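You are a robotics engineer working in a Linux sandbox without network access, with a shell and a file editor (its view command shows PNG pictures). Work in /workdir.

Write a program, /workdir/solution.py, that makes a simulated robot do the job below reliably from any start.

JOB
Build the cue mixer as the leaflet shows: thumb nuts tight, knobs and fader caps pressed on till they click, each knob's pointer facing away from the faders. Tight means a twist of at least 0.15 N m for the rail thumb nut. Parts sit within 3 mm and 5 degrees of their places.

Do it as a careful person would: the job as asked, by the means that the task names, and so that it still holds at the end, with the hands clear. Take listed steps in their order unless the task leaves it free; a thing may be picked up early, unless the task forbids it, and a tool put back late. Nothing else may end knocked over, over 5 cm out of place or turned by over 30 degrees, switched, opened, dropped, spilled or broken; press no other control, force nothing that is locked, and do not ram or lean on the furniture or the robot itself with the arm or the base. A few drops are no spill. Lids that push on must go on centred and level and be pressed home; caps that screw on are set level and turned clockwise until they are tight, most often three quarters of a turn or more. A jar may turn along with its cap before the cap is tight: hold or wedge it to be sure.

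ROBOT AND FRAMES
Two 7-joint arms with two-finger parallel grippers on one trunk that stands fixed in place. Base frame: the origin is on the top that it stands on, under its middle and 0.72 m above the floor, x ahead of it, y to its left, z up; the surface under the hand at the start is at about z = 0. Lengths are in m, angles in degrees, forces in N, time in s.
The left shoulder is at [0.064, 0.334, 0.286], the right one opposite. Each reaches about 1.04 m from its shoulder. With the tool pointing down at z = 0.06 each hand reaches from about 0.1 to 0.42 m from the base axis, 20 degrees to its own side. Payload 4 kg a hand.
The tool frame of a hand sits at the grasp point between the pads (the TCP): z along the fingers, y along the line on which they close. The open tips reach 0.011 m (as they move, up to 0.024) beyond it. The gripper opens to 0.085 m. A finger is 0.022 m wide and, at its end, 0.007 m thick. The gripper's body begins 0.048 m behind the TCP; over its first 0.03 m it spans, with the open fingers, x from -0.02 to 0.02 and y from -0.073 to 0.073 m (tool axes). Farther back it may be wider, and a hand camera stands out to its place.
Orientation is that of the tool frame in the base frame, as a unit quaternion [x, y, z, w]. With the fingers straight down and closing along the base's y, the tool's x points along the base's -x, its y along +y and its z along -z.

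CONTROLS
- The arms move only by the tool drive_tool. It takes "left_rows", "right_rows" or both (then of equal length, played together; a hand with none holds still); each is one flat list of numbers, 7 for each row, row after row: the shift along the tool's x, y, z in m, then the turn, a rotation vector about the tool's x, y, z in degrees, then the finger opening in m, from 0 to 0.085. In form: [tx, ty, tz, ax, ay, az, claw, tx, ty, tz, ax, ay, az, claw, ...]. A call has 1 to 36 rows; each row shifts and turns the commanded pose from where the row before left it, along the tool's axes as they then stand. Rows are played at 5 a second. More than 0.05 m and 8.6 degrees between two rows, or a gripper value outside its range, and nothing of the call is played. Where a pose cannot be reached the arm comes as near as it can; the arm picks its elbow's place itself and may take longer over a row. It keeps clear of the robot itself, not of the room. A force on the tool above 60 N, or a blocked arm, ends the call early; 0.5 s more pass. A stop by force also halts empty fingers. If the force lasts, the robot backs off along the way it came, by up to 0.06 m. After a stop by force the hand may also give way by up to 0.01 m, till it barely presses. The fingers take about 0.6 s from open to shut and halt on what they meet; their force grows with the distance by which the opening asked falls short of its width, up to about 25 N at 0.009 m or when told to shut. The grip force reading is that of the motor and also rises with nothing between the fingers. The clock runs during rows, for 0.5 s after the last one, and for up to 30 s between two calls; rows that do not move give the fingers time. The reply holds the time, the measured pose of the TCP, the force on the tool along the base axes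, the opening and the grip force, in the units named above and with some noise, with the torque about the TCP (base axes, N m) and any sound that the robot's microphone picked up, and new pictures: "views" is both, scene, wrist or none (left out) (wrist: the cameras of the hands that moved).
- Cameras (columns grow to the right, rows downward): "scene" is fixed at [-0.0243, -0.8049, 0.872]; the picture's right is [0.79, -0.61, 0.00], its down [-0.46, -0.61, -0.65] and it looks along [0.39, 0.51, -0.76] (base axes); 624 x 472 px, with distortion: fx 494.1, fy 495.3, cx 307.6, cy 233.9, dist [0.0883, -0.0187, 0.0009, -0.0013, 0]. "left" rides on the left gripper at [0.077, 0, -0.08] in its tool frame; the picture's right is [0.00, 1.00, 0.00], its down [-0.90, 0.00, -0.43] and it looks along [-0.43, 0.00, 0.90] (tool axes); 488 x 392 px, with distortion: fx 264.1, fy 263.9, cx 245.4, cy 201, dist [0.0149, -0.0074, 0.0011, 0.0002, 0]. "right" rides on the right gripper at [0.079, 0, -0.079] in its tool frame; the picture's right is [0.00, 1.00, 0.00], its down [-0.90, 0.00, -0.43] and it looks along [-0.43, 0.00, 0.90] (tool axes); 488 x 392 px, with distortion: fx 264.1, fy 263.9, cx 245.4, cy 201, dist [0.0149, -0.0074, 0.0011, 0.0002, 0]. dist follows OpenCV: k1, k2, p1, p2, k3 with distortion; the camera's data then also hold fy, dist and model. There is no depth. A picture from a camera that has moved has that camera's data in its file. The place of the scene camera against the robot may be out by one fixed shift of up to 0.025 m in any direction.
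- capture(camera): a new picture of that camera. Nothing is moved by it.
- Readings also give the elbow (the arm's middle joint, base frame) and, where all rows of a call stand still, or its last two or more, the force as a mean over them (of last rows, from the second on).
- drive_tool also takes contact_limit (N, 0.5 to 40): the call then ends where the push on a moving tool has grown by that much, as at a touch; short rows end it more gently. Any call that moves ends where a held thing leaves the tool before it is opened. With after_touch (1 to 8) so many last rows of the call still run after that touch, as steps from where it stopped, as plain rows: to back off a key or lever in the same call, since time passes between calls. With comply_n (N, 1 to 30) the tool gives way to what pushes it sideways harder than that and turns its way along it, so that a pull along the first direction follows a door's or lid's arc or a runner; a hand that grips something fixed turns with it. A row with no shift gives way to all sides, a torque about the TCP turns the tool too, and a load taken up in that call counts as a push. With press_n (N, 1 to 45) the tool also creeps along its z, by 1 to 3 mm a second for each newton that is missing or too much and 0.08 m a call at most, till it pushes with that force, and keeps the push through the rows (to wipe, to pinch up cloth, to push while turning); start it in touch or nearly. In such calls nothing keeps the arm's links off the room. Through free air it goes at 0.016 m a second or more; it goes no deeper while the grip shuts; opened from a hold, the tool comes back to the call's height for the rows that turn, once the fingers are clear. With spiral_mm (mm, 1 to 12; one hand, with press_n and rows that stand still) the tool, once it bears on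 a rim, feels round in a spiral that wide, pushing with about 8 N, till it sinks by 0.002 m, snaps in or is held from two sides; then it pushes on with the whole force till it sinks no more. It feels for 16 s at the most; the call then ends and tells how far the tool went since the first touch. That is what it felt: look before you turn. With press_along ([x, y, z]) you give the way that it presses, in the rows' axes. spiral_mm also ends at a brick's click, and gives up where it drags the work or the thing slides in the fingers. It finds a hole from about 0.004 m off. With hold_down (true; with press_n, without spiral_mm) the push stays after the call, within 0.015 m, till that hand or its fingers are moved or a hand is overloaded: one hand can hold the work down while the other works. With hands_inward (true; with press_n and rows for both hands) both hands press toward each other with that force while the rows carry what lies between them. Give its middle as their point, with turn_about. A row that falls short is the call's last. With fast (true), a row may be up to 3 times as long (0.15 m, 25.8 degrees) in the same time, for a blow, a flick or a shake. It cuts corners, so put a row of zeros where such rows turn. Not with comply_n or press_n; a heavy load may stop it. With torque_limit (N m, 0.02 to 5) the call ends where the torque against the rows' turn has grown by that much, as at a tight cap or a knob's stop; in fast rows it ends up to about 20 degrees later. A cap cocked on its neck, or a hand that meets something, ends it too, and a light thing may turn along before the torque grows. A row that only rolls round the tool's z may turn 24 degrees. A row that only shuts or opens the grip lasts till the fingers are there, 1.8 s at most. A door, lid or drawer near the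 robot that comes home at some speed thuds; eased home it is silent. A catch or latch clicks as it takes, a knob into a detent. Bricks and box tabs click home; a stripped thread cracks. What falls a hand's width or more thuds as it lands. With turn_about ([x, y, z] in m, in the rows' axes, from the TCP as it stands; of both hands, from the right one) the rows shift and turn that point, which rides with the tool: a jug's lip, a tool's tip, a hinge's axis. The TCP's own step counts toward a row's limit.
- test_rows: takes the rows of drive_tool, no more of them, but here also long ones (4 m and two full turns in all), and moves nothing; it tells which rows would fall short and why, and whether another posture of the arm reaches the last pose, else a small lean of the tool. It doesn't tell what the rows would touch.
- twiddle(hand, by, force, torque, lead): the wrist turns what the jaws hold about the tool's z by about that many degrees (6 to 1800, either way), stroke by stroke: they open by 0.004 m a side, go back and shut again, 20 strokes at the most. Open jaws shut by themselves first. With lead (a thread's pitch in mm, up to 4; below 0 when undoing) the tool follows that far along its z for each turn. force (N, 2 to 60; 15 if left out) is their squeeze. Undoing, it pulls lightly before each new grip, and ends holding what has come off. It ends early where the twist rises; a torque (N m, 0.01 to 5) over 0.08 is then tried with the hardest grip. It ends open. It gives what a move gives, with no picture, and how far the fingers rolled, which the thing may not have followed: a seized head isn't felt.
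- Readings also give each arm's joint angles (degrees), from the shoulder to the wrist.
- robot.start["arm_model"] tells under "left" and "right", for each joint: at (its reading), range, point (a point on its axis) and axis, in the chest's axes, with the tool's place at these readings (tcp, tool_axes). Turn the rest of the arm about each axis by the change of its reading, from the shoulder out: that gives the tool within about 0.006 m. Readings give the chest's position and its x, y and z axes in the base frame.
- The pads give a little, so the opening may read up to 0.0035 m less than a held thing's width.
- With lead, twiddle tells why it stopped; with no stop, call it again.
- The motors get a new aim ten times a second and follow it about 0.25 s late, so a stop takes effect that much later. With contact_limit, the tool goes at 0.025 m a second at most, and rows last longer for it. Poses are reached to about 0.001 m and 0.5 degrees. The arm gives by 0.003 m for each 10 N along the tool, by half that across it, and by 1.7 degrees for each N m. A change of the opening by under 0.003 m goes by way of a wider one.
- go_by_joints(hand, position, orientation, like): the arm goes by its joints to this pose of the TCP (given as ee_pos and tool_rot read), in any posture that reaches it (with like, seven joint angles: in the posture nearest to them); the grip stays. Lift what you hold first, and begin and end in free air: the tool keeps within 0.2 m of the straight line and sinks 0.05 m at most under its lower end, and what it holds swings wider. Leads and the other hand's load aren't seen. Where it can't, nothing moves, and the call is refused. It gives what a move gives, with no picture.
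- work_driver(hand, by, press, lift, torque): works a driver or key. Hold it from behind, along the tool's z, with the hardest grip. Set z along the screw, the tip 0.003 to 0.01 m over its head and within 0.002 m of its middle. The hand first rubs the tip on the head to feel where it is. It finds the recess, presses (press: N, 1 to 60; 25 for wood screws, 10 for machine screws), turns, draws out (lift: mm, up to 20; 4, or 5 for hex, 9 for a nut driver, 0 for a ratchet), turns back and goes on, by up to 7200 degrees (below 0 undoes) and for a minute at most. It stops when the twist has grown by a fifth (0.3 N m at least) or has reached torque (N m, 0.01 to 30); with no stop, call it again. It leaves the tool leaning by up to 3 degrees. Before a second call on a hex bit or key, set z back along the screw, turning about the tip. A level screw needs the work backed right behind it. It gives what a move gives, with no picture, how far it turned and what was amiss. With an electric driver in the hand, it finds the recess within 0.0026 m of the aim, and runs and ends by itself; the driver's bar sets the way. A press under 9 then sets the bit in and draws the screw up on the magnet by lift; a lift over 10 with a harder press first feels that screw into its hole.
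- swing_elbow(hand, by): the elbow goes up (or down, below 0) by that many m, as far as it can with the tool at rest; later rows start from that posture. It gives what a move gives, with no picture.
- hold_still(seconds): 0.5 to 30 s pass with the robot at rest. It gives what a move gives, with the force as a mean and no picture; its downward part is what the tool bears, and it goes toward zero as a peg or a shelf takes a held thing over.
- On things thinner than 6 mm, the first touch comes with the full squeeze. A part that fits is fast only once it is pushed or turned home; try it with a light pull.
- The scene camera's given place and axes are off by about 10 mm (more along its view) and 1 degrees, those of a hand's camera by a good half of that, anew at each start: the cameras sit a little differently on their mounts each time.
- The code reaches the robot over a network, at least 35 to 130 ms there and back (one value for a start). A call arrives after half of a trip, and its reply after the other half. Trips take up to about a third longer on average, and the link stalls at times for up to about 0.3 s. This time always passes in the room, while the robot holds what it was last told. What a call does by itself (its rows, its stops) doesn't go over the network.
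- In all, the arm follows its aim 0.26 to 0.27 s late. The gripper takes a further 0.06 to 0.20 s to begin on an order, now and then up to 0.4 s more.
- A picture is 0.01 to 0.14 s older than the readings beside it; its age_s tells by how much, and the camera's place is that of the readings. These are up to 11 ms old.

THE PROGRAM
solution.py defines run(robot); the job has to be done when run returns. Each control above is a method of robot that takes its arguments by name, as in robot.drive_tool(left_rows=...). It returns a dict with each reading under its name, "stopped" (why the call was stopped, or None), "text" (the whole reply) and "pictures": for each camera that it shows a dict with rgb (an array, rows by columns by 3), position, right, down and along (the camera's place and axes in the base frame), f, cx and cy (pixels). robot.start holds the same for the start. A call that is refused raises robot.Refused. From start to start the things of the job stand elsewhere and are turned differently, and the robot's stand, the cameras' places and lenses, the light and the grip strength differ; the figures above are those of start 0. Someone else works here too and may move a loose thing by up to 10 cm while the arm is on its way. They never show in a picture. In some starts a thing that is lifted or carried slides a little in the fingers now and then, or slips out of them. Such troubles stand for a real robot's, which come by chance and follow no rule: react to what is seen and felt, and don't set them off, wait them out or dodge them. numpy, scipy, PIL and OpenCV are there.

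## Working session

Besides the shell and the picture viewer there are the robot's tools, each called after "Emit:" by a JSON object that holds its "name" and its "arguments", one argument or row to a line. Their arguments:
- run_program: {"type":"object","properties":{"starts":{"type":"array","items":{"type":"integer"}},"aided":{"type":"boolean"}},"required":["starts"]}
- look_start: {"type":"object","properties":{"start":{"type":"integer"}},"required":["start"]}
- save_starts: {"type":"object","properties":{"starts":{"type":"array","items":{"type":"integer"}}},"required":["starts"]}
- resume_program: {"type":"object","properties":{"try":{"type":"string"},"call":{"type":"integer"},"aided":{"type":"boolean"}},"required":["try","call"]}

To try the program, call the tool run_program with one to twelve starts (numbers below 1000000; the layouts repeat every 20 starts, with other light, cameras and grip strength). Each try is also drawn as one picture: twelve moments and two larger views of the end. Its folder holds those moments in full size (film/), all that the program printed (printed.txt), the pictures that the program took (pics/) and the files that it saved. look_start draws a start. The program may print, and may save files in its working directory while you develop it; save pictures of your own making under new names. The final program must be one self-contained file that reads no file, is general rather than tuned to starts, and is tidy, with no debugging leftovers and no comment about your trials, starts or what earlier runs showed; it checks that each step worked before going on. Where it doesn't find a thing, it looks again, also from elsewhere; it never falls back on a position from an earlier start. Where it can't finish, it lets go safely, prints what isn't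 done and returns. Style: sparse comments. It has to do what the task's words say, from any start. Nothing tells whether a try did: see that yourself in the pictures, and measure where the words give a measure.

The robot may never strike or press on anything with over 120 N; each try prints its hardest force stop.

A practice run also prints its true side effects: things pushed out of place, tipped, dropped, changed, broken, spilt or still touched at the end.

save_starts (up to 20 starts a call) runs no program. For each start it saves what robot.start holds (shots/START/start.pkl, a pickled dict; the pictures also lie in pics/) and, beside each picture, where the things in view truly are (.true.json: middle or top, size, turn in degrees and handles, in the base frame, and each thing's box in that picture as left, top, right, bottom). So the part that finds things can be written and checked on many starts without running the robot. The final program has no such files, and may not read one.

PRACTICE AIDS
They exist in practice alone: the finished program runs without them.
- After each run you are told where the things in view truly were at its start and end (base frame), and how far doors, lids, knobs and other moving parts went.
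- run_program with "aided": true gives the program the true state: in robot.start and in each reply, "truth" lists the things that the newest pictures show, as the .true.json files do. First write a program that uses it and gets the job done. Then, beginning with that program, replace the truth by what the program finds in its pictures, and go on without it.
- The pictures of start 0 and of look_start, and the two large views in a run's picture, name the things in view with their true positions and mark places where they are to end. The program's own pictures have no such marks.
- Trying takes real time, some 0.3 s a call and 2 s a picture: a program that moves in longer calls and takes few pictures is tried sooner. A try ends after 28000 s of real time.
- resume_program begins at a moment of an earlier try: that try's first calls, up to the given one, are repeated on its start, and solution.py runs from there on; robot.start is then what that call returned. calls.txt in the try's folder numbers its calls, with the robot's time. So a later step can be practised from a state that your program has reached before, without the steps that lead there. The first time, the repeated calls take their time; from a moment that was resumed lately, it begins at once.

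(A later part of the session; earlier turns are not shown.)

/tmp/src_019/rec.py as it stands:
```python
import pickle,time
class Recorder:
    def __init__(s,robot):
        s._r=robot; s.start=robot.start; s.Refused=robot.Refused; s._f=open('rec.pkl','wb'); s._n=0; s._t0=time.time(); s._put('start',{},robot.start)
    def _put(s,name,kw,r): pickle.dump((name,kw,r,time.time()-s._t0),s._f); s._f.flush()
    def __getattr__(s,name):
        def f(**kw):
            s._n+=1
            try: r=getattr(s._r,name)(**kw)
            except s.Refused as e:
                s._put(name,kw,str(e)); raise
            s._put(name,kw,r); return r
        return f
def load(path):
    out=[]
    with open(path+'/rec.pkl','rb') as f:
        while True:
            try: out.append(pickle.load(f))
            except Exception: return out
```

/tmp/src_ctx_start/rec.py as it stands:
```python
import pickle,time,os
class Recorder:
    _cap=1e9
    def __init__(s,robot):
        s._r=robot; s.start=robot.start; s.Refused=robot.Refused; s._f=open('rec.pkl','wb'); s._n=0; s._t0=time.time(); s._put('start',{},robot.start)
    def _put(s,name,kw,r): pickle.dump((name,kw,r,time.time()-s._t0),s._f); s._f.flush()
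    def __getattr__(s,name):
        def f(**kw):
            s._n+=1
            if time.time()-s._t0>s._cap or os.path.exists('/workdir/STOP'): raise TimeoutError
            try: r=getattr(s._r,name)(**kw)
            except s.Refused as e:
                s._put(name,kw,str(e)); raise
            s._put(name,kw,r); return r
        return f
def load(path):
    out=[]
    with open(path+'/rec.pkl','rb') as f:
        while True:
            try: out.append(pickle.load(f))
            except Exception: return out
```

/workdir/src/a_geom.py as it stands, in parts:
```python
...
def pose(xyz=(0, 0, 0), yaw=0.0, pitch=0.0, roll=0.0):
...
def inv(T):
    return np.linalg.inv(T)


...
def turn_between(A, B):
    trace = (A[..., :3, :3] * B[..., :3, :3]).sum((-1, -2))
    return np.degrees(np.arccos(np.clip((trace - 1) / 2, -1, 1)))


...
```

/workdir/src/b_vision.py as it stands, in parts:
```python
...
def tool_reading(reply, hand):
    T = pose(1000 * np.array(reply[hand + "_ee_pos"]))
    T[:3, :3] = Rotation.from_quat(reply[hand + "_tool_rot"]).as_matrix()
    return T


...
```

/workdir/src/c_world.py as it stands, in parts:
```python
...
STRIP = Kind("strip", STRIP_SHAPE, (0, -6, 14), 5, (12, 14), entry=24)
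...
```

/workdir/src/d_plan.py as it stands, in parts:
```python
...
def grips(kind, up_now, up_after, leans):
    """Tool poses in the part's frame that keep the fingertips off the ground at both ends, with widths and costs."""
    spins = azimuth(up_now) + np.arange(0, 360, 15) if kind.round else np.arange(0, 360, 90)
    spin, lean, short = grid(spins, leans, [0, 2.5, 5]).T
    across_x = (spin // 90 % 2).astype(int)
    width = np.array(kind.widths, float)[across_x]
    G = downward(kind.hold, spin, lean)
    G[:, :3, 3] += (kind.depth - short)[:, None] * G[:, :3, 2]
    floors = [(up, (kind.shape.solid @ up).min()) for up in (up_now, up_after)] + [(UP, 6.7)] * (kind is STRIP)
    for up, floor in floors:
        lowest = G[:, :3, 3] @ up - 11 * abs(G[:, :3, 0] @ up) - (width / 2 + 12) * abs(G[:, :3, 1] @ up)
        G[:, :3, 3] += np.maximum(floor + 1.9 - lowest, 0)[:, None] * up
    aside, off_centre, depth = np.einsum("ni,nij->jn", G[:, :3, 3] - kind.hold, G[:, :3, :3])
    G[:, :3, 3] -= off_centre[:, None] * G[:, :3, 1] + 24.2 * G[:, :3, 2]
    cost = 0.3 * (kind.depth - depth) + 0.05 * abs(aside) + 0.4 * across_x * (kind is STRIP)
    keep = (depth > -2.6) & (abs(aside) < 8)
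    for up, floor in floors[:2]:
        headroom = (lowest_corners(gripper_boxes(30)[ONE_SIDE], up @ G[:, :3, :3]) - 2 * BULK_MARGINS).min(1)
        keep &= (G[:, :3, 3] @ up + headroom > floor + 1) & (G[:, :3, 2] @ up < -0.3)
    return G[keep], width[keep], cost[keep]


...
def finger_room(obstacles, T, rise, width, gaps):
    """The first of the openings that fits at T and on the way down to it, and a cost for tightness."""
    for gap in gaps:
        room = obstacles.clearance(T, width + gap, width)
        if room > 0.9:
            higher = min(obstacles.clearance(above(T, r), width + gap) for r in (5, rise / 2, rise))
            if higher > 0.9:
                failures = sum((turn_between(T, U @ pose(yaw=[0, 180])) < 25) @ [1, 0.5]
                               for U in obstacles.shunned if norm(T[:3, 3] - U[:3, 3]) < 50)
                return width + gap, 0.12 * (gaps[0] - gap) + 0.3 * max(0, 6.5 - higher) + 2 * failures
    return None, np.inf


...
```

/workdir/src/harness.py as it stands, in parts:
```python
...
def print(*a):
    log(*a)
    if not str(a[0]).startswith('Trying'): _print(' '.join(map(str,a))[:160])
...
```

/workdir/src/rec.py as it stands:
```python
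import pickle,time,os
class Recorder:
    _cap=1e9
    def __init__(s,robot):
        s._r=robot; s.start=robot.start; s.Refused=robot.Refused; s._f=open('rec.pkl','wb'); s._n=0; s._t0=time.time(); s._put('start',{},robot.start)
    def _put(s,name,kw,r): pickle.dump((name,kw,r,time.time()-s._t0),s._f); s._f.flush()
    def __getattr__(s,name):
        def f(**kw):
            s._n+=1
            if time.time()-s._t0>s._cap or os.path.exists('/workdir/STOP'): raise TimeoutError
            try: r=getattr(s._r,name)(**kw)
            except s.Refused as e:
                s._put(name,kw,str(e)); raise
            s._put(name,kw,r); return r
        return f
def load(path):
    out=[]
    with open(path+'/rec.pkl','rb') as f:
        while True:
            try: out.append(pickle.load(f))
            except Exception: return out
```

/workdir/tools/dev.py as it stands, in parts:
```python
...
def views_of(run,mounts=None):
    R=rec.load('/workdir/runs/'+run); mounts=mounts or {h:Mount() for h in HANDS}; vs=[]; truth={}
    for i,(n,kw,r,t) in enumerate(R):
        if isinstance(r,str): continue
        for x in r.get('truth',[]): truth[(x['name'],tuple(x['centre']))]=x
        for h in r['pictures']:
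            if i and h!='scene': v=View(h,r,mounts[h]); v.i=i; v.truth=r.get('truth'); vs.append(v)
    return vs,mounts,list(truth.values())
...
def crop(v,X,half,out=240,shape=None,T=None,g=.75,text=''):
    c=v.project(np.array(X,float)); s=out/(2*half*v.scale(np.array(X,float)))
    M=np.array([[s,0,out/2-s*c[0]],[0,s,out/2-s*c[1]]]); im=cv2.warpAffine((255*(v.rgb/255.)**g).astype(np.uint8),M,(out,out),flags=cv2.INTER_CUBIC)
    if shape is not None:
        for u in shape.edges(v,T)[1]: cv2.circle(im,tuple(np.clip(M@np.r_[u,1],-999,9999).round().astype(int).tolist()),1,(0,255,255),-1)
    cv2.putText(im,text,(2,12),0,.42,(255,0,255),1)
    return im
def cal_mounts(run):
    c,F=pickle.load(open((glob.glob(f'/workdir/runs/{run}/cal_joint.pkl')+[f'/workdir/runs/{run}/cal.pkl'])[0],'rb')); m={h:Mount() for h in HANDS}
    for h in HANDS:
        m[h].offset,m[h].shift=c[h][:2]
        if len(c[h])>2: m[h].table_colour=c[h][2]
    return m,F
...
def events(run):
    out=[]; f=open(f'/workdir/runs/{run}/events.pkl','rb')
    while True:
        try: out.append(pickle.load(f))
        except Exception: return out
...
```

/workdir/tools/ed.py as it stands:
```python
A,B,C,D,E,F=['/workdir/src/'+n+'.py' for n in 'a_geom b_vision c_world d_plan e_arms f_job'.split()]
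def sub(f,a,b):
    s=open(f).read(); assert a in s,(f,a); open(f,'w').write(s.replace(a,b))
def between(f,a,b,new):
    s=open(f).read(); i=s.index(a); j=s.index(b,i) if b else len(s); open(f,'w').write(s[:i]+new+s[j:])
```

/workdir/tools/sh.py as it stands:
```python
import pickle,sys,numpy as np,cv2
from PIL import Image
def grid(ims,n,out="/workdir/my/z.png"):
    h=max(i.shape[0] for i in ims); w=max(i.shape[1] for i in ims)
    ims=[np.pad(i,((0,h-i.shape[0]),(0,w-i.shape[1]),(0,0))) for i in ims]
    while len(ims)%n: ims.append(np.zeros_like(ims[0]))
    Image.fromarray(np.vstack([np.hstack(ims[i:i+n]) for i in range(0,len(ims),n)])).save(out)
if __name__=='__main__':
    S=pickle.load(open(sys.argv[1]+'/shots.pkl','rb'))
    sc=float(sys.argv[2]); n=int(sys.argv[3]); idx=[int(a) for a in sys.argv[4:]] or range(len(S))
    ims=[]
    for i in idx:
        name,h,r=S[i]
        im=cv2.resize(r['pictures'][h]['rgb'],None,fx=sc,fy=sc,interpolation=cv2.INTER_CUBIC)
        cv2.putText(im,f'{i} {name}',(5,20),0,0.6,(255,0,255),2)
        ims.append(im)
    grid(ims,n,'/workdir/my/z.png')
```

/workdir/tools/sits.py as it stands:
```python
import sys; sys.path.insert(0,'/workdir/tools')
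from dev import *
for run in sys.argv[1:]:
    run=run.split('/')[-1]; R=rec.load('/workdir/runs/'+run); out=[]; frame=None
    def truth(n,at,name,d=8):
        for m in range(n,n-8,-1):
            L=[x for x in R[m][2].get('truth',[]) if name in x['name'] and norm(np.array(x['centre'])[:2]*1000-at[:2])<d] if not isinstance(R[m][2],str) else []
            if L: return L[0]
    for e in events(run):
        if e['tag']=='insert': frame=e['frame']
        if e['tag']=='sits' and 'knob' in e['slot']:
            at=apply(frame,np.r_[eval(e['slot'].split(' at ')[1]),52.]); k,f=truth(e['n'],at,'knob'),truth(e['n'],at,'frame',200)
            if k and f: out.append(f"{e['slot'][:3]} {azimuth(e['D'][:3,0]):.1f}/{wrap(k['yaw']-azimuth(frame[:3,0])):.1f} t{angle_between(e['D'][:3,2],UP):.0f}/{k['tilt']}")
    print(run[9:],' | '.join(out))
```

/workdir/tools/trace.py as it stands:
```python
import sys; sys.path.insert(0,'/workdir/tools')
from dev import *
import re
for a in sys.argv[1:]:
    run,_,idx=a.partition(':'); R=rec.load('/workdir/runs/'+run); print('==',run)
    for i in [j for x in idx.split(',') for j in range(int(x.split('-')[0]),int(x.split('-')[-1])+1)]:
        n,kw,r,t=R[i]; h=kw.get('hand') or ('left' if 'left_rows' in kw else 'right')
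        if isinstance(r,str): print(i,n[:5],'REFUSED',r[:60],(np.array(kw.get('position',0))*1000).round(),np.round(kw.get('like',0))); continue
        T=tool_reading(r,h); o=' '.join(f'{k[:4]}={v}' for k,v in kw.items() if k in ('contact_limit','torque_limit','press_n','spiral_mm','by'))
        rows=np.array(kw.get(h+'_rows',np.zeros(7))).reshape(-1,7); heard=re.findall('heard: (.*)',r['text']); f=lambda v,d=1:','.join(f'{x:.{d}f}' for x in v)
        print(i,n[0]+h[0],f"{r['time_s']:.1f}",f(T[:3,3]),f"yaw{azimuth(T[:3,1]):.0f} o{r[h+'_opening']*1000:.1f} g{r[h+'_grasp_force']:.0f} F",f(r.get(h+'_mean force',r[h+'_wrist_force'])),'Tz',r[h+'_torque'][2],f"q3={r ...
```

```bash
cd /workdir && python3 tools/trace.py 038_start96:177-180 038_start96:190-193 038_start96:333-336 038_start96:343-347| cut -c1-260; cat > /tmp/r2.py <<'EOF'
exec(open('/workdir/tools/dev.py').read())
run='038_start96'
R=rec.load('/workdir/runs/'+run)
E=[e for e in events(run) if e['tag']=='pick' and 170<e['n']<350]
for e in E:
    n=next(i for i in range(e['n']+1,e['n']+9) if 'contact_limit' in R[i][1])
    r=R[n][2]; T=tool_reading(r,e['hand']); G=e['T']@e['grip']
    print(e['n'],e['hand'],'short',(inv(G)@T)[:3,3],'grip in part',e['grip'][:3,3],'z',e['grip'][:3,2],'y',e['grip'][:3,1],'x',e['grip'][:3,0],'F',np.array(r[e['hand']+'_wrist_force']),np.array(r[e['hand']+'_torque']))
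print(E[0]['T'])
EOF
python3 /tmp/r2.py; grep -n "STRIP = \|STRIP_SHAPE\|def gripper_boxes" -A12 src/*.py | head -90
```

```text
== 038_start96
177 dl 468.9 182.5,-121.2,116.6 yaw50 o20.4 g0 F -0.2,-0.1,-0.0 Tz 0.04 q3=-2   PIC
178 gl 480.6 173.8,31.8,118.5 yaw-92 o20.4 g0 F -0.1,-0.6,-0.1 Tz -0.04 q3=-1   
179 dl 484.1 172.6,32.1,54.5 yaw-92 o24.5 g0 F 0.3,0.1,0.6 Tz 0.02 q3=-3 cont=5 row 15: the force on the tool changed by as much as was asked 
180 dl 484.9 172.6,32.2,54.4 yaw-92 o30.4 g0 F 0.3,-0.1,-0.1 Tz -0.02 q3=-3   
== 038_start96
190 gr 521.4 429.4,-397.6,238.0 yaw-46 o20.4 g0 F -0.4,-1.3,-1.2 Tz 0.0 q3=1   
191 gr 525.4 172.0,32.4,119.6 yaw88 o20.4 g0 F -0.1,-0.4,0.3 Tz 0.02 q3=-4   
192 dr 529.4 171.5,32.1,45.0 yaw88 o24.4 g0 F -0.1,0.0,0.8 Tz 0.02 q3=-5 cont=5 row 16: the force on the tool changed by as much as was asked 
193 dr 530.4 172.2,31.9,45.2 yaw88 o30.5 g0 F -0.2,0.0,0.3 Tz 0.02 q3=-5   
== 038_start96
333 dl 1084.7 202.7,-123.5,116.0 yaw50 o30.1 g0 F -0.1,0.0,0.1 Tz -0.02 q3=-3   PIC
334 gl 1105.4 196.8,29.3,117.9 yaw-88 o30.1 g0 F -0.7,0.7,0.4 Tz 0.01 q3=-0   
335 dl 1108.7 196.2,30.1,59.3 yaw-88 o24.5 g0 F -0.6,1.3,-0.2 Tz 0.02 q3=-1 cont=5 row 14: the force on the tool changed by as much as was asked 
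336 dl 1109.7 196.2,30.1,59.2 yaw-88 o30.2 g0 F -0.3,0.2,0.1 Tz 0.02 q3=-1   
== 038_start96
343 dl 1129.8 203.1,-123.4,116.2 yaw50 o30.2 g0 F -0.1,-0.1,0.1 Tz 0.01 q3=-3   PIC
344 gl 1152.7 183.7,28.3,121.2 yaw-88 o30.2 g0 F -0.3,0.7,0.5 Tz 0.0 q3=1   
345 dl 1156.4 184.1,27.9,41.1 yaw-88 o24.4 g0 F 0.2,0.0,0.2 Tz 0.02 q3=-0 cont=5  
346 dl 1157.6 184.1,27.9,41.0 yaw-88 o12.0 g32 F 0.1,0.2,0.5 Tz 0.02 q3=-0   
347 dl 1159.5 184.1,28.8,120.6 yaw-88 o12.0 g33 F -0.1,0.8,-2.1 Tz -0.02 q3=1   
177 left short [ -7.26  -0.41 -12.04] grip in part [-18.26  -6.    11.58] z [0.95 0.   0.31] y [ 0.  1. -0.] x [ 0.31 -0.   -0.95] F [0.3 0.1 0.6] [-0.01  0.    0.02]
187 right short [ 2.33  0.37 -3.5 ] grip in part [-18.78  -6.    14.33] z [ 0.98 -0.    0.21] y [-0. -1. -0.] x [-0.21  0.    0.98] F [-0.1  0.   0.8] [0.01 0.   0.02]
203 left short [ -5.65   0.18 -11.98] grip in part [-18.26  -6.    11.58] z [0.95 0.   0.31] y [ 0.  1. -0.] x [ 0.31 -0.   -0.95] F [ 0.9 -1.1  0.8] [-0.03  0.    0.03]
213 right short [ 3.03  0.13 -8.46] grip in part [-18.78  -6.    14.33] z [ 0.98 -0.    0.21] y [-0. -1. -0.] x [-0.21  0.    0.98] F [-0.2 -0.5  0.5] [0.02 0.   0.02]
229 left short [ -7.73   0.47 -12.66] grip in part [-18.26  -6.    11.58] z [0.95 0.   0.31] y [ 0.  1. -0.] x [ 0.31 -0.   -0.95] F [-0.1  0.1  0.3] [-0.02  0.03 -0.04]
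239 right short [ 2.51 -0.55 -1.  ] grip in part [-18.78  -6.    14.33] z [ 0.98 -0.    0.21] y [-0. -1. -0.] x [-0.21  0.    0.98] F [-0.6 -0.3  0.8] [0.   0.   0.05]
255 left short [ -7.53   0.67 -13.61] grip in part [-18.26  -6.    11.58] z [0.95 0.   0.31] y [ 0.  1. -0.] x [ 0.31 -0.   -0.95] F [ 0.1  1.  -1. ] [0.02 0.01 0.  ]
265 right short [  4.03   0.37 -12.79] grip in part [-18.78  -6.    14.33] z [ 0.98 -0.    0.21] y [-0. -1. -0.] x [-0.21  0.    0.98] F [ 0.5 -0.4 -0.9] [0.02 0.01 0.01]
281 left short [ -6.63  -0.48 -13.27] grip in part [-18.26  -6.    11.58] z [0.95 0.   0.31] y [ 0.  1. -0.] x [ 0.31 -0.   -0.95] F [ 0.5  0.1 -0.6] [ 0.03 -0.01  0.  ]
291 right short [  4.38   0.91 -12.09] grip in part [-18.78  -6.    14.33] z [ 0.98 -0.    0.21] y [-0. -1. -0.] x [-0.21  0.    0.98] F [0.2 0.2 0. ] [0.01 0.02 0.02]
307 left short [ -6.54   0.71 -14.77] grip in part [-18.26  -6.    11.58] z [0.95 0.   0.31] y [ 0.  1. -0.] x [ 0.31 -0.   -0.95] F [0.  0.3 0.4] [-0.01 -0.01  0.  ]
317 right short [  3.54   0.49 -12.41] grip in part [-18.78  -6.    14.33] z [ 0.98 -0.    0.21] y [-0. -1. -0.] x [-0.21  0.    0.98] F [0.3 0.1 0.5] [ 0.    0.04 -0.02]
333 left short [-10.72  -0.89 -16.95] grip in part [-17.54  -6.     8.81] z [0.91 0.   0.41] y [ 0.  1. -0.] x [ 0.41 -0.   -0.91] F [-0.6  1.3 -0.2] [0.02 0.01 0.02]
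343 left short [0.54 0.54 1.37] grip in part [-19.09  -6.    22.07] z [ 0.99  0.   -0.1 ] y [0. 1. 0.] x [-0.1   0.   -0.99] F [0.2 0.  0.2] [-0.01  0.02  0.02]
[[ -0.14  -0.04  -0.99 182.53]
 [  0.    -1.     0.04  25.22]
 [ -0.99   0.     0.14  20.82]
 [  0.     0.     0.     1.  ]]
src/a_geom.py:128:def gripper_boxes(opening, shut=None):
src/a_geom.py-129-    """Low and high corners, in the tool frame, of the fingers as they go from opening to shut, and of the hand."""
src/a_geom.py-130-    y, inner, tip = opening / 2, (opening if shut is None else shut) / 2, fingertip(opening)
src/a_geom.py-131-    half = np.array([[(-11, inner, tip - 40), (11, y + 7.5, tip)],
src/a_geom.py-132-                     [(-10, inner + 5, tip - 46), (10, y + 13, tip - 10)],
src/a_geom.py-133-                     [(-15, 0, -48), (15, min(y + 38, 73), tip - 45)],
src/a_geom.py-134-                     [(-20, 0, -100), (20, 60 + 0.3 * y, -48)]])
src/a_geom.py-135-    rest = [[(-40, -44, -110), (40, 44, -78)], [(40, -28, -115), (105, 28, -66)], [(-46, -46, -350), (76, 46, -110)]]
src/a_geom.py-136-    return np.concatenate([half, np.sort(half * [1, -1, 1], axis=1), rest])
src/a_geom.py-137-
src/a_geom.py-138-
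src/a_geom.py-139-def corners(low, high):
src/a_geom.py-140-    return grid(*zip(low, high))
--
src/b_vision.py:176:STRIP_SHAPE = Shape(corners((-21.3, -89.85, 6.15), (21.3, 89.85, 7.1)),
src/b_vision.py-177-                    [line((0, -69, 7.2), (0, -56, 7.2), DARK_LINE, 4), line((0, -38, 7.2), (0, -26, 7.2), DARK_LINE, 4)],
src/b_vision.py-178-                    [block((-21.5, -90, 5), (21.5, 90, 7.1)), block((-18, -70, -22), (18, 70, 4), 9),
src/b_vision.py-179-                     block((-7, -12, 7), (7, 0, 21.5), 5), block((-4, -48, 7), (4, -46, 16)),
src/b_vision.py-180-                     block((-3, 19, 7), (3, 25, 20.5)), block((-3, 54, 7), (3, 60, 20.5))], 64)
src/b_vision.py:181:STRIP_BODY = Shape(corners((-18, -69.4, -20), (18, 69.4, 3.3)), strip_side(-1) + strip_side(1), [STRIP_SHAPE.solid], 48, True)
src/b_vision.py-182-RAIL_SHAPE = Shape(corners((-113.7, -7.8, -3.9), (113.7, 7.8, 3.9)),
src/b_vision.py-183-                   [circle((x, 0, 4.3 * s), 3.45, LIGHTER, 10, s * UP) for x in (-104, 104) for s in (-1, 1)],
src/b_vision.py-184-                   [block((-114, -8, -4.5), (114, 8, 4.5))], 72, shiny=True)
src/b_vision.py-185-NUT_SHAPE = Shape(lathe([(6.9, -7.5), (10.75, -2.6), (10.7, 7.15)]),
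src/b_vision.py-186-                  [circle((0, 0, 7.5), 3.2, LIGHTER, 12), circle((0, 0, -7.5), 4, LIGHTER, 12, -UP),
src/b_vision.py-187-                   circle((0, 0, 7.4), 10.3, count=14), circle((0, 0, -7.4), 7.1, count=14, facing=-UP)],
src/b_vision.py-188-                  [lathe([(7, -7.5), (10.9, -2.5), (10.9, 2.5), (10.9, 7.5), (4, 7.5)], 16)])
src/b_vision.py-189-KNOB_SHAPE = Shape(lathe([(9.3, -8.9), (9.3, -6), (8.4, 8.65)]), [], [lathe([(9.2, -9), (9.2, 0), (9.2, 9), (3, 9)], 16)])
src/b_vision.py-190-POINTER = Shape(None, [line((0, 1.2, 9.7), (0, 8.6, 9.7), LIGHT_LINE, 12),
src/b_vision.py-191-                       line((0, 9.4, -4), (0, 9.4, 7), LIGHT_LINE, 8, (0, 1, 0))], [KNOB_SHAPE.solid])
src/b_vision.py-192-POINTER_EDGES = Shape(None, [line((s, 5 + 3.6 * s, 9.7), (s, 5 - 3.6 * s, 9.7), LIGHTER) for s in (-1.05, 1.05)]
src/b_vision.py-193-                      + [line((s, 9.4, 1.5 - 5.3 * s), (s, 9.4, 1.5 + 5.3 * s), LIGHTER, 6, (0, 1, 0)) for s in (-1.05, 1.05)],
--
src/c_world.py:130:STRIP = Kind("strip", STRIP_SHAPE, (0, -6, 14), 5, (12, 14), entry=24)
src/c_world.py-131-RAIL = Kind("rail", RAIL_SHAPE, (0, 0, 0), 2.7, (16, None), (0, 180), 18)
src/c_world.py-132-NUT = Kind("thumb nut", NUT_SHAPE, (0, 0, 2.5), 5, (21.7, 21.7), range(0, 360, 30), 9)
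src/c_world.py-133-KNOB = Kind("knob", KNOB_SHAPE, (0, 0, 0), 4, (18.4, 18.4), entry=11.2)
src/c_world.py-134-CAP = Kind("fader cap", CAP_SHAPE, (0, 0, 0), 4, (22, 16), (0, 180), 9.4)
src/c_world.py-135-FRAME = Kind("frame", BARE_FRAME, (0, 0, 30), 6, (None, 7))
src/c_world.py-136-SMALL_KINDS = {"red": (KNOB, CAP), "blue": (KNOB, CAP), "black": (KNOB, CAP), "orange": (CAP,), "brass": (NUT,)}
src/c_world.py-137-
src/c_world.py-138-
src/c_world.py-139-class Thing:
src/c_world.py-140-    """A loose part. A small one has no kind until it has been looked at closely."""
src/c_world.py-141-
src/c_world.py-142-    def __init__(self, kind, colour, T, certainty=1.0):
```

```bash
cd /workdir && sed -n 146,281p src/d_plan.py; for f in runs/0{27,34,38}*/log.txt; do grep -A2 "True strip" $f | grep -A1 "pick .* lean \(9[1-9]\|1[0-9][0-9]\) " | grep -v "^--" | paste - - | cut -c1-130 | sed "s|^|${f:5:11} |" | head -3; done
```

```text
def working_place(world):
    """The frame's pose, shifted a little if it leaves the hands no room beside an arm's base."""
    frame = Thing(FRAME, "wood", world.frame)
    body, others = frame.points(), world.obstacles(frame)

    def gap(by):
        return min(norm((body + by - SHOULDER[hand])[:, :2], axis=1).min() for hand in HANDS)

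    def merit(by):
        way = np.concatenate([body + share * by for share in (0.5, 0.75, 1)])
        return (min(gap(by), 124) - norm(by) / 4 - 6 * max(0, 8 - others.distance(way)) + min(others.distance(body + by), 15)
                - 4000 * world.boards[Mosaic.cell(way)].mean())

    shifts = [by for radius in (30, 45, 60, 75) for by in ring(0 * UP, radius)]
    return frame.T if gap(0) > 118 else shifted(frame.T, max(shifts + [0 * UP], key=merit))


def free_spots(world, thing):
    """Places on the table and the boards for the part, with costs that keep it in the open and away from the edges."""
    room = world.free_room(thing)[::6, ::6]
    spots, room = Mosaic.point(6 * np.argwhere(room > 22), 0), room[room > 22]
    spots[:, 2] = BOARD * world.boards[Mosaic.cell(spots)]
    outlying = world.outlying(spots)
    cost = np.maximum(0, thing.kind.shape.radius + 45 - room) / 20 + np.maximum(0, outlying + 80) / 100
    return spots[outlying < 40], cost[outlying < 40]


def resting_poses(kind, up, spots):
    """The part on each spot of the table with that one of its directions up, in twelve turns."""
    R = nudged(np.eye(4), np.r_[0, 0, 0, unit(np.cross(up + [1e-6, 0, 0], UP)) * angle_between(up, UP)])
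    height = -(kind.shape.solid @ up).min()
    return (pose((spots + height * UP)[:, None], np.arange(0, 360, 30.0)) @ R).reshape(-1, 4, 4)


class Regrasp:
    """Plans moves that leave a part on the table, more upright or within better reach of its goal."""

    def __init__(self, world, thing, goal, hand_costs):
        self.kind, self.T, self.goal, self.hand_costs = thing.kind, thing.T, goal, hand_costs
        self.obstacles = world.obstacles(thing)
        spots, onward = free_spots(world, thing)
        carry = norm(spots - thing.middle, axis=1)
        reach = [hand_costs[hand] + 2 * upright_cost(hand, spots + 40 * UP, 90) for hand in HANDS
                 if goal is None or np.isfinite(upright_cost(hand, goal[:3, 3] + 20 * UP, 30))]
        onward += abs(carry - 90) / 250 + np.min(reach + [np.full(len(spots), 4.0)], 0)
        onward += 3 * (carry < 80) if goal is None else norm(spots - goal[:3, 3], axis=1) / 400
        best = np.argsort(onward)
        best = np.r_[best[:30], best[30:130:2], best[130::5]]
        self.spots, self.onward = spots[best], np.repeat(onward[best], 12)

    def tipping_grips(self, up, rest):
        G, width, cost = grips(self.kind, up, rest, np.arange(-180, 180, 6))
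        return G, width, cost + sum((angle_between(G[:, :3, 2], -way) / 55) ** 4 for way in (up, rest))

    def picks(self, hand, T, G, width, cost):
        """The grips that the hand has the reach and room for, best first, as index and cost."""
        rise = rise_to_carry(self.kind, T)
        total = cost + self.hand_costs[hand] + reach_cost(hand, T @ G, rise) if len(G) else []
        for i in np.argsort(total)[:600]:
            if np.isfinite(total[i]) and finger_room(self.obstacles, T @ G[i], rise, width[i], (4.5,))[0]:
                yield i, total[i]

    def can_pick(self, T, holds):
        return any(any(self.picks(hand, T, *holds)) for hand in HANDS)

    def move_to(self, rest, holds, accept, sequel=None):
        """The cheapest move that leaves the part with rest up. One of the grips in sequel has to be possible then."""
        kind, (G, width, _) = self.kind, holds
        if not len(self.spots) or not self.can_pick(self.T, holds):
            return None
        targets, later, options = resting_poses(kind, rest, self.spots), self.onward, []
        if sequel:
            next_costs = [cost + reach_cost(hand, targets @ grip, CARRY_HEIGHT)
                          for hand in HANDS for grip, _, cost in zip(*sequel)]
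            later = later + np.min(next_costs + [np.full(len(targets), np.inf)], 0)
        for hand in HANDS:
            tried = []
            for i, cost in self.picks(hand, self.T, *holds):
                if all(turn_between(G[i], G[j]) > 5 for j in tried):
                    turn = abs(joints(hand, targets @ G[i]) - joints(hand, self.T @ G[i])).max(1)
                    each = cost + later + turn / 150 + 2 * reach_cost(hand, targets @ G[i], CARRY_HEIGHT)
                    options += [(each[j], hand, G[i], width[i], targets[j]) for j in np.flatnonzero(np.isfinite(each))]
                    tried.append(i)
                if len(tried) == 12:
                    break

        def helps(target):
            if self.obstacles.distance(apply(target, kind.shape.solid)) < 8:
                return False
            margins = [shifted(target, by) for by in ring(0 * UP, 6, 3)] if sequel else []
            return all(self.can_pick(T, sequel) for T in margins) and accept(target)

        return cheapest(kind, self.obstacles, self.T, options, helps, 4000)

    def sides(self, up):
        """The directions of the part that can be up as it lies on its side, the nearest first."""
        if self.kind.round:
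            return list(heading(azimuth(up) + np.arange(0, 360, 15 if up[2] < -0.9 else 360)))
        return sorted(heading(np.arange(0, 360, 180 if self.kind is STRIP else 90)), key=lambda side: -side @ up)

    def sequel(self, up):
        """The plain grips for the next step toward standing, with that side up; None for a part that stands."""
        if up[2] > 0.7:
            return None
        after = UP if up[2] > -0.7 else self.sides(up)[0]
        G, width, cost = self.tipping_grips(up, after)
        level = np.flatnonzero(abs(G[:, :3, 1] @ up) + abs(G[:, :3, 1] @ after) < 0.1)
        best = level[np.unique(G[level, :3, :3].round(2), axis=0, return_index=True)[1]]
        return G[best], width[best], cost[best]

    def plan(self):
        kind, up = self.kind, self.T[2, :3]

        def can_be_fitted(T):
            return self.goal is None or plan_fitting(kind, self.obstacles, T, self.goal, self.hand_costs)

        def is_elsewhere(T):
            return norm((T - self.T)[:3, 3]) > 40 or turn_between(T, self.T) > 20

        rests = [UP] * int(up[2] < 0.98) + self.sides(up) * int(up[2] < 0.7) + [-UP] * int(up[2] < -0.7)
        for rest, accept in [(UP, can_be_fitted)] + [(rest, is_elsewhere) for rest in rests]:
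            move = self.move_to(rest, self.tipping_grips(up, rest), accept, self.sequel(rest))
            if move:
                return move
        for sequel in (self.sequel(up), None) if kind.small else ():
            move = self.move_to(up, rough_grips(kind, self.T), is_elsewhere, sequel)
            if move:
                move.square = False
                return move
        return None


def upright_cost(hand, at, rise):
    return reach_cost(hand, downward(at, azimuth(at - SHOULDER[hand])), rise)


027_start76 [126] pick left lean 108 open 12 to [332.  52.  31.]	[128]   ! grip Setback the fingers did not get down to the part
027_start76 [136] pick right lean 102 open 12 to [332.  52.  31.]	[143] set_down
038_start96 [177] pick left lean 108 open 12 to [332.  28.  31.]	[179]   ! grip Setback the fingers did not get down to the part
038_start96 [187] pick right lean 102 open 12 to [332.  28.  31.]	[192]   ! grip Setback the fingers did not get down to the part
038_start96 [203] pick left lean 108 open 12 to [332.  28.  31.]	[205]   ! grip Setback the fingers did not get down to the part
```

```bash
cd /workdir && python3 - <<'EOF'
exec(open('tools/ed.py').read())
sub(D,"""    keep = (depth > -2.6) & (abs(aside) < 8)
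""","""    keep = (depth > -2.6) & (abs(aside) < 8) & (G[:, 2, 2] < (0.05 if kind is STRIP else 2))
""")
sub(D,"""                failures = sum((turn_between(T, U @ pose(yaw=[0, 180])) < 25) @ [1, 0.5]
""","""                failures = sum(np.maximum(0, 1.5 - turn_between(T, U @ pose(yaw=[0, 180])) / 24) @ [1, 0.5]
""")
EOF
grep -v "^\[[0-9]*\]   !" runs/038_start97/log.txt | sed -n 14,50p | cut -c1-140; sed -n '/^def sits_right/,/^def /p' src/c_world.py; python3 tools/sits.py runs/038* | cut -c1-200 | tail -20
```

```text
[110] DONE green strip at (-22, 0) 291.0 real 369
[116] inspect yellow True strip [372. 519.  31.] 3
[116] pick left lean 0 open 12 to [577. 290.  34.]
[123] hold False [-0.1 -0.1  1.2] -0.1 3
[131] mixer [576.8  312.21] -88.68
[134] hold False [-1.3  0.1 -2.9] 0.0 4
[136] push True calls 2 h 0.3
[138] DONE yellow strip at (22, 0) 381.4 real 486
[144] inspect grey True strip [252. 422.  22.] 0
[144] pick left lean 15 open 12 to [578. 246.  34.]
[147] Trying again: the grip missed the part
[147] free_hand
[155] inspect grey False strip [252. 422.  22.] 0
[155] search_near
[169] inspect grey True strip [174. 459.  22.] 0
[169] pick left lean 22 open 12 to [578. 246.  34.]
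[176] hold True [1.2 0.2 0.7] -0.1 1
[180] push True calls 4 h -0.5
[182] DONE grey strip at (66, 0) 509.0 real 641
[188] mixer [576.91 312.19] -88.71
[195] inspect steel True rail [474.  -5.  20.] 0
[195] pick left lean 0 open 12 to [659. 314.  45.]
[207] push True calls 4 h -1.4
[209] DONE steel rail at (0, 82) 588.8 real 750
[217] inspect steel True rail [434.  -5.  21.] 0
[217] pick left lean 0 open 12 to [495. 310.  45.]
[226] push True calls 2 h 0.0
[228] DONE steel rail at (0, -82) 621.9 real 798
[234] mixer [576.33 311.86] -88.84
[234] DOUBT 3 steel rail at (0, 82) 0.3 [ 0.29 -0.14  0.34] 0.2
[240] DOUBT 3.5 steel rail at (0, 82) 0.26 [ 0.23 -0.47 -1.78] 0.9
[247] inspect steel True rail [650. 313.  46.] 0
[247] pick left lean 0 open 12 to [658. 314.  45.]
[257] push True calls 2 h 0.0
[259] DONE steel rail at (0, 82) 697.4 real 879
[265] mixer [576.38 311.92] -88.82
[272] inspect brass True thumb nut [541. 146.   8.] 0
def sits_right(slot, views, frame, degrees):
    shape, goal = slot.kind.shape, frame @ slot.T
    T, quality = refine(shape, TINTS[slot.colour], views, goal, (2, 2, 1.5, 1.5), (3, 3, 3, 0.3, 0.3, 0.3))
    if slot.kind is KNOB:
        T = aligned_pointer(slot.colour, views, T)[0]
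    there = quality * colour_match(shape, slot.colour, views, T) > (0.52 if slot.kind is RAIL else 0.27)
    off = norm(apply(T - goal, shape.hull), axis=1).max()
    return there and off < (3 if slot.kind.small else 4) and turn_between(T, goal) < degrees


def settled(kind, T):
80 red -1.3/-0.8 t0/0 | blu 0.1/0.2 t0/0 | bla 0.3/0.2 t0/0 | red 0.4/0.2 t0/0 | blu -2.1/-0.8 t0/0
81 red -0.2/-0.9 t0/0 | blu -0.2/-0.9 t0/0 | red 0.5/-0.9 t0/0 | blu -0.8/0.1 t0/0 | bla -0.0/0.1 t0/0
83 red 0.8/1.2 t0/0 | blu -0.4/1.2 t0/0 | bla -0.5/0.2 t0/0 | red 0.6/0.3 t0/0 | blu 0.8/2.3 t0/0
84 red -0.1/-0.2 t0/0 | blu -0.5/0.8 t0/0 | red -0.1/-0.2 t0/0 | blu 0.5/-0.2 t0/0 | bla -2.6/-2.2 t0/0
85 red 0.5/-0.1 t0/0 | blu -2.4/-2.1 t0/0 | bla 0.1/0.9 t0/0 | red 0.9/-0.1 t0/0 | blu -1.8/-0.1 t0/0
86 red 0.9/1.2 t0/0 | blu 0.9/2.2 t0/0 | bla -0.2/0.2 t0/0 | red 0.9/-0.8 t0/0 | blu 0.9/1.2 t0/0
89 red -2.1/-0.3 t0/0 | blu -1.3/-0.3 t0/0 | red -2.6/-2.2 t0/0 | blu 0.7/0.8 t0/0 | bla 0.8/0.8 t0/0
94 red 0.2/0.2 t0/0 | blu -0.8/-0.8 t0/0 | red -0.2/0.2 t0/0 | blu -0.5/0.2 t0/0 | bla -0.4/0.2 t0/0
96 red 1.2/-0.4 t0/0 | blu -1.5/0.6 t0/0 | bla 0.7/0.6 t0/0 | red -1.2/-0.4 t0/0 | blu -1.6/-1.4 t0/0
97 red 1.0/0.9 t0/0 | blu -0.3/-0.1 t0/0 | bla 0.1/-0.1 t0/0 | red 1.1/0.9 t0/0 | blu -0.1/-0.1 t0/0 | bla -0.2/0.9 t0/0
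98 red -0.3/-0.2 t0/0 | blu 0.5/0.8 t0/0 | bla 2.4/1.8 t0/0 | red -1.6/-0.3 t0/0 | blu -0.9/-0.3 t0/0
99 red 0.9/-0.4 t0/0 | blu -1.1/0.6 t0/0 | red 0.3/-0.3 t0/0 | blu -1.4/-0.3 t0/0 | bla -0.2/0.7 t0/0
```

```bash
cd /workdir && cat > /tmp/r3.py <<'EOF'
exec(open('/workdir/tools/dev.py').read())
run='038_start97'
m,F=cal_mounts(run); vs,m,tr=views_of(run,m)
ims=[]
for v in vs:
    if 195<v.i<266:
        print(v.i,[(np.array(x['centre'])*1000,x['yaw'],x['tilt']) for x in v.truth if 'clamp' in x['name']])
        if v.i>228: ims.append(crop(v,[658,314,45],130,300,text=str(v.i)))
from PIL import Image
n=len(ims); ims+= [ims[0]*0]*(-n%4)
Image.fromarray(np.vstack([np.hstack(ims[i:i+4]) for i in range(0,len(ims),4)])).save('/tmp/o.png')
EOF
python3 /tmp/r3.py; python3 tools/trace.py 038_start97:196-209 | cut -c1-200
```

```text
203 [(array([434.,  -5.,  21.]), -90.0, 0), (array([659., 313.,  68.]), -89.0, 0)]
211 [(array([434.,  -5.,  21.]), -90.0, 0), (array([650., 313.,  46.]), -93.0, 0)]
215 [(array([434.,  -5.,  21.]), -90.0, 0), (array([650., 313.,  46.]), -93.0, 0)]
217 [(array([434.,  -5.,  21.]), -90.0, 0), (array([650., 313.,  46.]), -93.0, 0)]
224 [(array([495., 311.,  68.]), -89.0, 0), (array([650., 313.,  46.]), -93.0, 0)]
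230 [(array([495., 311.,  46.]), -89.0, 0), (array([650., 313.,  46.]), -93.0, 0)]
232 [(array([495., 311.,  46.]), -89.0, 0), (array([650., 313.,  46.]), -93.0, 0)]
234 [(array([495., 311.,  46.]), -89.0, 0), (array([650., 313.,  46.]), -93.0, 0)]
236 [(array([495., 311.,  46.]), -89.0, 0), (array([650., 313.,  46.]), -93.0, 0)]
238 [(array([495., 311.,  46.]), -89.0, 0), (array([650., 313.,  46.]), -93.0, 0)]
240 [(array([495., 311.,  46.]), -89.0, 0), (array([650., 313.,  46.]), -93.0, 0)]
242 [(array([495., 311.,  46.]), -89.0, 0), (array([650., 313.,  46.]), -93.0, 0)]
245 [(array([495., 311.,  46.]), -89.0, 0), (array([650., 313.,  46.]), -93.0, 0)]
247 [(array([495., 311.,  46.]), -89.0, 0), (array([650., 313.,  46.]), -93.0, 0)]
255 [(array([495., 311.,  46.]), -89.0, 0), (array([659., 314.,  67.]), -89.0, 0)]
261 [(array([495., 311.,  46.]), -89.0, 0), (array([659., 314.,  46.]), -89.0, 0)]
263 [(array([495., 311.,  46.]), -89.0, 0), (array([659., 314.,  46.]), -89.0, 0)]
265 [(array([495., 311.,  46.]), -89.0, 0), (array([659., 314.,  46.]), -89.0, 0)]
== 038_start97
196 gl 552.2 474.3,-4.6,104.0 yaw180 o19.5 g0 F 0.3,-0.4,0.1 Tz 0.02 q3=-2   
197 dl 555.4 474.2,-4.9,42.2 yaw-180 o27.7 g0 F -0.2,0.0,-0.1 Tz 0.01 q3=-1 cont=5  
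198 dl 556.4 474.2,-4.9,42.0 yaw180 o15.9 g21 F -0.0,0.0,-0.1 Tz 0.03 q3=-1   
199 dl 558.1 473.7,-4.6,105.1 yaw180 o15.9 g22 F 0.1,0.7,-0.9 Tz 0.04 q3=-2   
200 gl 559.9 498.9,169.6,145.5 yaw-180 o15.9 g22 F -0.4,0.3,-0.4 Tz -0.03 q3=-1   
201 gl 561.9 659.2,314.4,104.3 yaw-179 o15.9 g21 F 0.6,-0.7,-0.9 Tz 0.03 q3=-1   
202 dl 563.3 659.0,313.0,88.7 yaw-179 o15.9 g22 F 0.6,-0.3,-0.6 Tz -0.01 q3=-1 cont=3.5  
203 dl 564.0 659.0,313.1,89.2 yaw-179 o15.9 g22 F 0.0,-0.0,-0.7 Tz -0.01 q3=-1   PIC
204 dl 564.9 659.2,313.2,87.6 yaw-179 o15.9 g22 F 0.1,0.5,-0.8 Tz -0.02 q3=-1 cont=3.5  
205 dl 566.4 659.5,314.0,83.5 yaw-179 o15.9 g22 F 0.3,-0.8,-0.8 Tz 0.03 q3=-2 cont=3.5 row 5: the force on the tool changed by as much as was asked 
206 dl 584.7 657.3,313.6,65.3 yaw-180 o16.4 g22 F -0.7,0.4,6.4 Tz 0.5 q3=-2 pres=8 spir=4  
207 dl 586.0 656.6,313.1,65.6 yaw-180 o16.4 g21 F 15.4,6.0,1.0 Tz 0.4 q3=-2 pres=1.5  
208 dl 587.4 656.8,313.1,65.4 yaw-180 o24.2 g0 F 0.2,0.1,0.1 Tz -0.02 q3=-2   
209 dl 588.8 647.8,307.8,99.9 yaw179 o24.2 g0 F 1.2,-0.9,0.4 Tz 0.03 q3=-3   
```

```bash
cd /workdir && cat > /tmp/r4.py <<'EOF'
exec(open('/workdir/tools/dev.py').read())
R=rec.load('/workdir/runs/038_start97')
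for i in range(204,211):
    n,kw,r,t=R[i]; T=tool_reading(r,'left'); print(i,n,{k:(np.array(v).reshape(-1,7).sum(0)*[1000,1000,1000,1,1,1,0] if 'rows' in k else v) for k,v in kw.items()},T[:3,3],T[:3,2],r['left_joint angles']); print('   ',r['text'][:330].replace('\n',' | ') if i in(206,207,209) else '')
EOF
python3 /tmp/r4.py
```

```text
204 drive_tool {'left_rows': array([0., 0., 1., 0., 0., 0., 0.]), 'contact_limit': 3.5} [659.2 313.2  87.6] [-0. -0. -1.] [0.9, 50.9, -1.2, 68.4, 1.0, 60.9, 86.4]
    
205 drive_tool {'left_rows': array([ 0.,  0., 26.,  0.,  0.,  0.,  0.]), 'contact_limit': 3.5} [659.5 314.   83.5] [-0.   -0.01 -1.  ] [0.5, 51.2, -1.5, 68.6, 0.9, 60.3, 86.8]
    
206 drive_tool {'left_rows': array([0., 0., 0., 0., 0., 0., 0.]), 'press_n': 8, 'press_along': [-0.007016863074158122, -0.004332532901546891, 0.9999659958174854], 'spiral_mm': 4} [657.3 313.6  65.3] [ 0.03  0.01 -1.  ] [0.5, 51.4, -2.5, 72.2, 3.0, 55.1, 86.0]
    time_s: 584.7 | left_ee_pos: [0.6573, 0.3136, 0.0653] | left_tool_rot: [0.709, -0.705, 0.006, -0.012] | left_wrist_force: [13.3, 6.3, 4.2] | left_mean force: [-0.67, 0.38, 6.43] | left_torque: [0.1, -0.16, 0.5] | left_opening: 0.0164 | left_grasp_force: 21.8 | left_joint angles: [0.5, 51.4, -2.5, 72.2, 3.0, 55.1, 86.0] | left_elbow: [0.3882, 0.33
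207 drive_tool {'left_rows': array([0., 0., 0., 0., 0., 0., 0.]), 'press_n': 1.5, 'press_along': [0.008412959077334817, 0.02547890459512385, 0.9996399589553208]} [656.6 313.1  65.6] [ 0.03  0.01 -1.  ] [0.5, 51.3, -2.5, 72.4, 3.1, 55.0, 86.0]
    time_s: 586.0 | left_ee_pos: [0.6566, 0.3131, 0.0656] | left_tool_rot: [0.708, -0.706, 0.006, -0.012] | left_wrist_force: [14.3, 5.3, -0.7] | left_mean force: [15.4, 5.96, 1.01] | left_torque: [0.17, -0.24, 0.4] | left_opening: 0.0164 | left_grasp_force: 21.4 | left_joint angles: [0.5, 51.3, -2.5, 72.4, 3.1, 55.0, 86.0] | left_elbow: [0.3857, 0.3
208 drive_tool {'left_rows': array([0., 0., 0., 0., 0., 0., 0.])} [656.8 313.1  65.4] [ 0.02  0.01 -1.  ] [0.5, 51.3, -2.5, 72.4, 3.1, 54.9, 85.8]
    
209 drive_tool {'left_rows': array([ -0.34,   0.  , -39.66,   0.  ,   0.  ,   0.  ,   0.  ])} [647.8 307.8  99.9] [ 0.  0. -1.] [0.4, 48.6, -3.4, 71.1, 3.2, 60.4, 86.7]
    time_s: 588.8 | left_ee_pos: [0.6478, 0.3078, 0.0999] | left_tool_rot: [-0.701, 0.713, 0.001, 0.001] | left_wrist_force: [1.2, -0.9, 0.4] | left_torque: [-0.01, -0.03, 0.03] | left_opening: 0.0242 | left_grasp_force: 0.1 | left_joint angles: [0.4, 48.6, -3.4, 71.1, 3.2, 60.4, 86.7] | left_elbow: [0.3762, 0.3321, 0.564] | right_ee_pos: [0.0242, -0
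210 go_by_joints {'hand': 'left', 'position': [0.5600744890326405, 0.1033284845187342, 0.16785803576456368], 'orientation': [-0.5354797340773548, 0.7647443148733717, -0.20555141140262484, -0.29355783847768707], 'like': [3.2146500623611423, 47.35681007944988, 0.0, 76.08367490467687, -41.40123929210735, 75.62439044113243, 124.439041849469]} [559.9 103.2 168. ] [-0.23 -0.63 -0.74] [1.8, 47.5, -2.5, 75.8, -39.6, 75.2, 123.3]
    
```

```bash
cd /workdir && grep -l twiddle runs/*/calls.txt; for r in 029_start66 030_start66 031_start66 032_start66 033_start66 036_start66 037_start66; do echo "== $r"; head -c 1500 runs/$r/printed.txt | cut -c1-200 | head -14; done; cat /tmp/stub66.py | head -50
```

```text
runs/009_start15/calls.txt
runs/010_start15/calls.txt
runs/014_start15/calls.txt
runs/019_start41/calls.txt
runs/019_start42/calls.txt
runs/019_start43/calls.txt
runs/019_start44/calls.txt
runs/021_start51/calls.txt
runs/028_start66/calls.txt
== 029_start66
{'yaw': -4.0}
1 [(0.12, False)] {'yaw': -7.0}
3 [(0.12, True), (0.14, True), (0.15, True), (0.16, True), (0.17, True), (0.18, False)] {'yaw': -9.0}
8 [(0.12, False)] {'yaw': -9.0}
20 [(0.12, False)] {'yaw': -10.0}
== 030_start66
== 031_start66
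== 032_start66
== 033_start66
False
== 036_start66
== 037_start66
import sys; sys.path.insert(0,'/workdir/src')
import harness
from harness import *
def run(robot):
    b=start(robot); restore(b,STATE)
    s=[s for s in b.world.slots if not s.done][0]
    b.persist(b.fit,s); b.look_at_mixer(1); print(s.weak)
```

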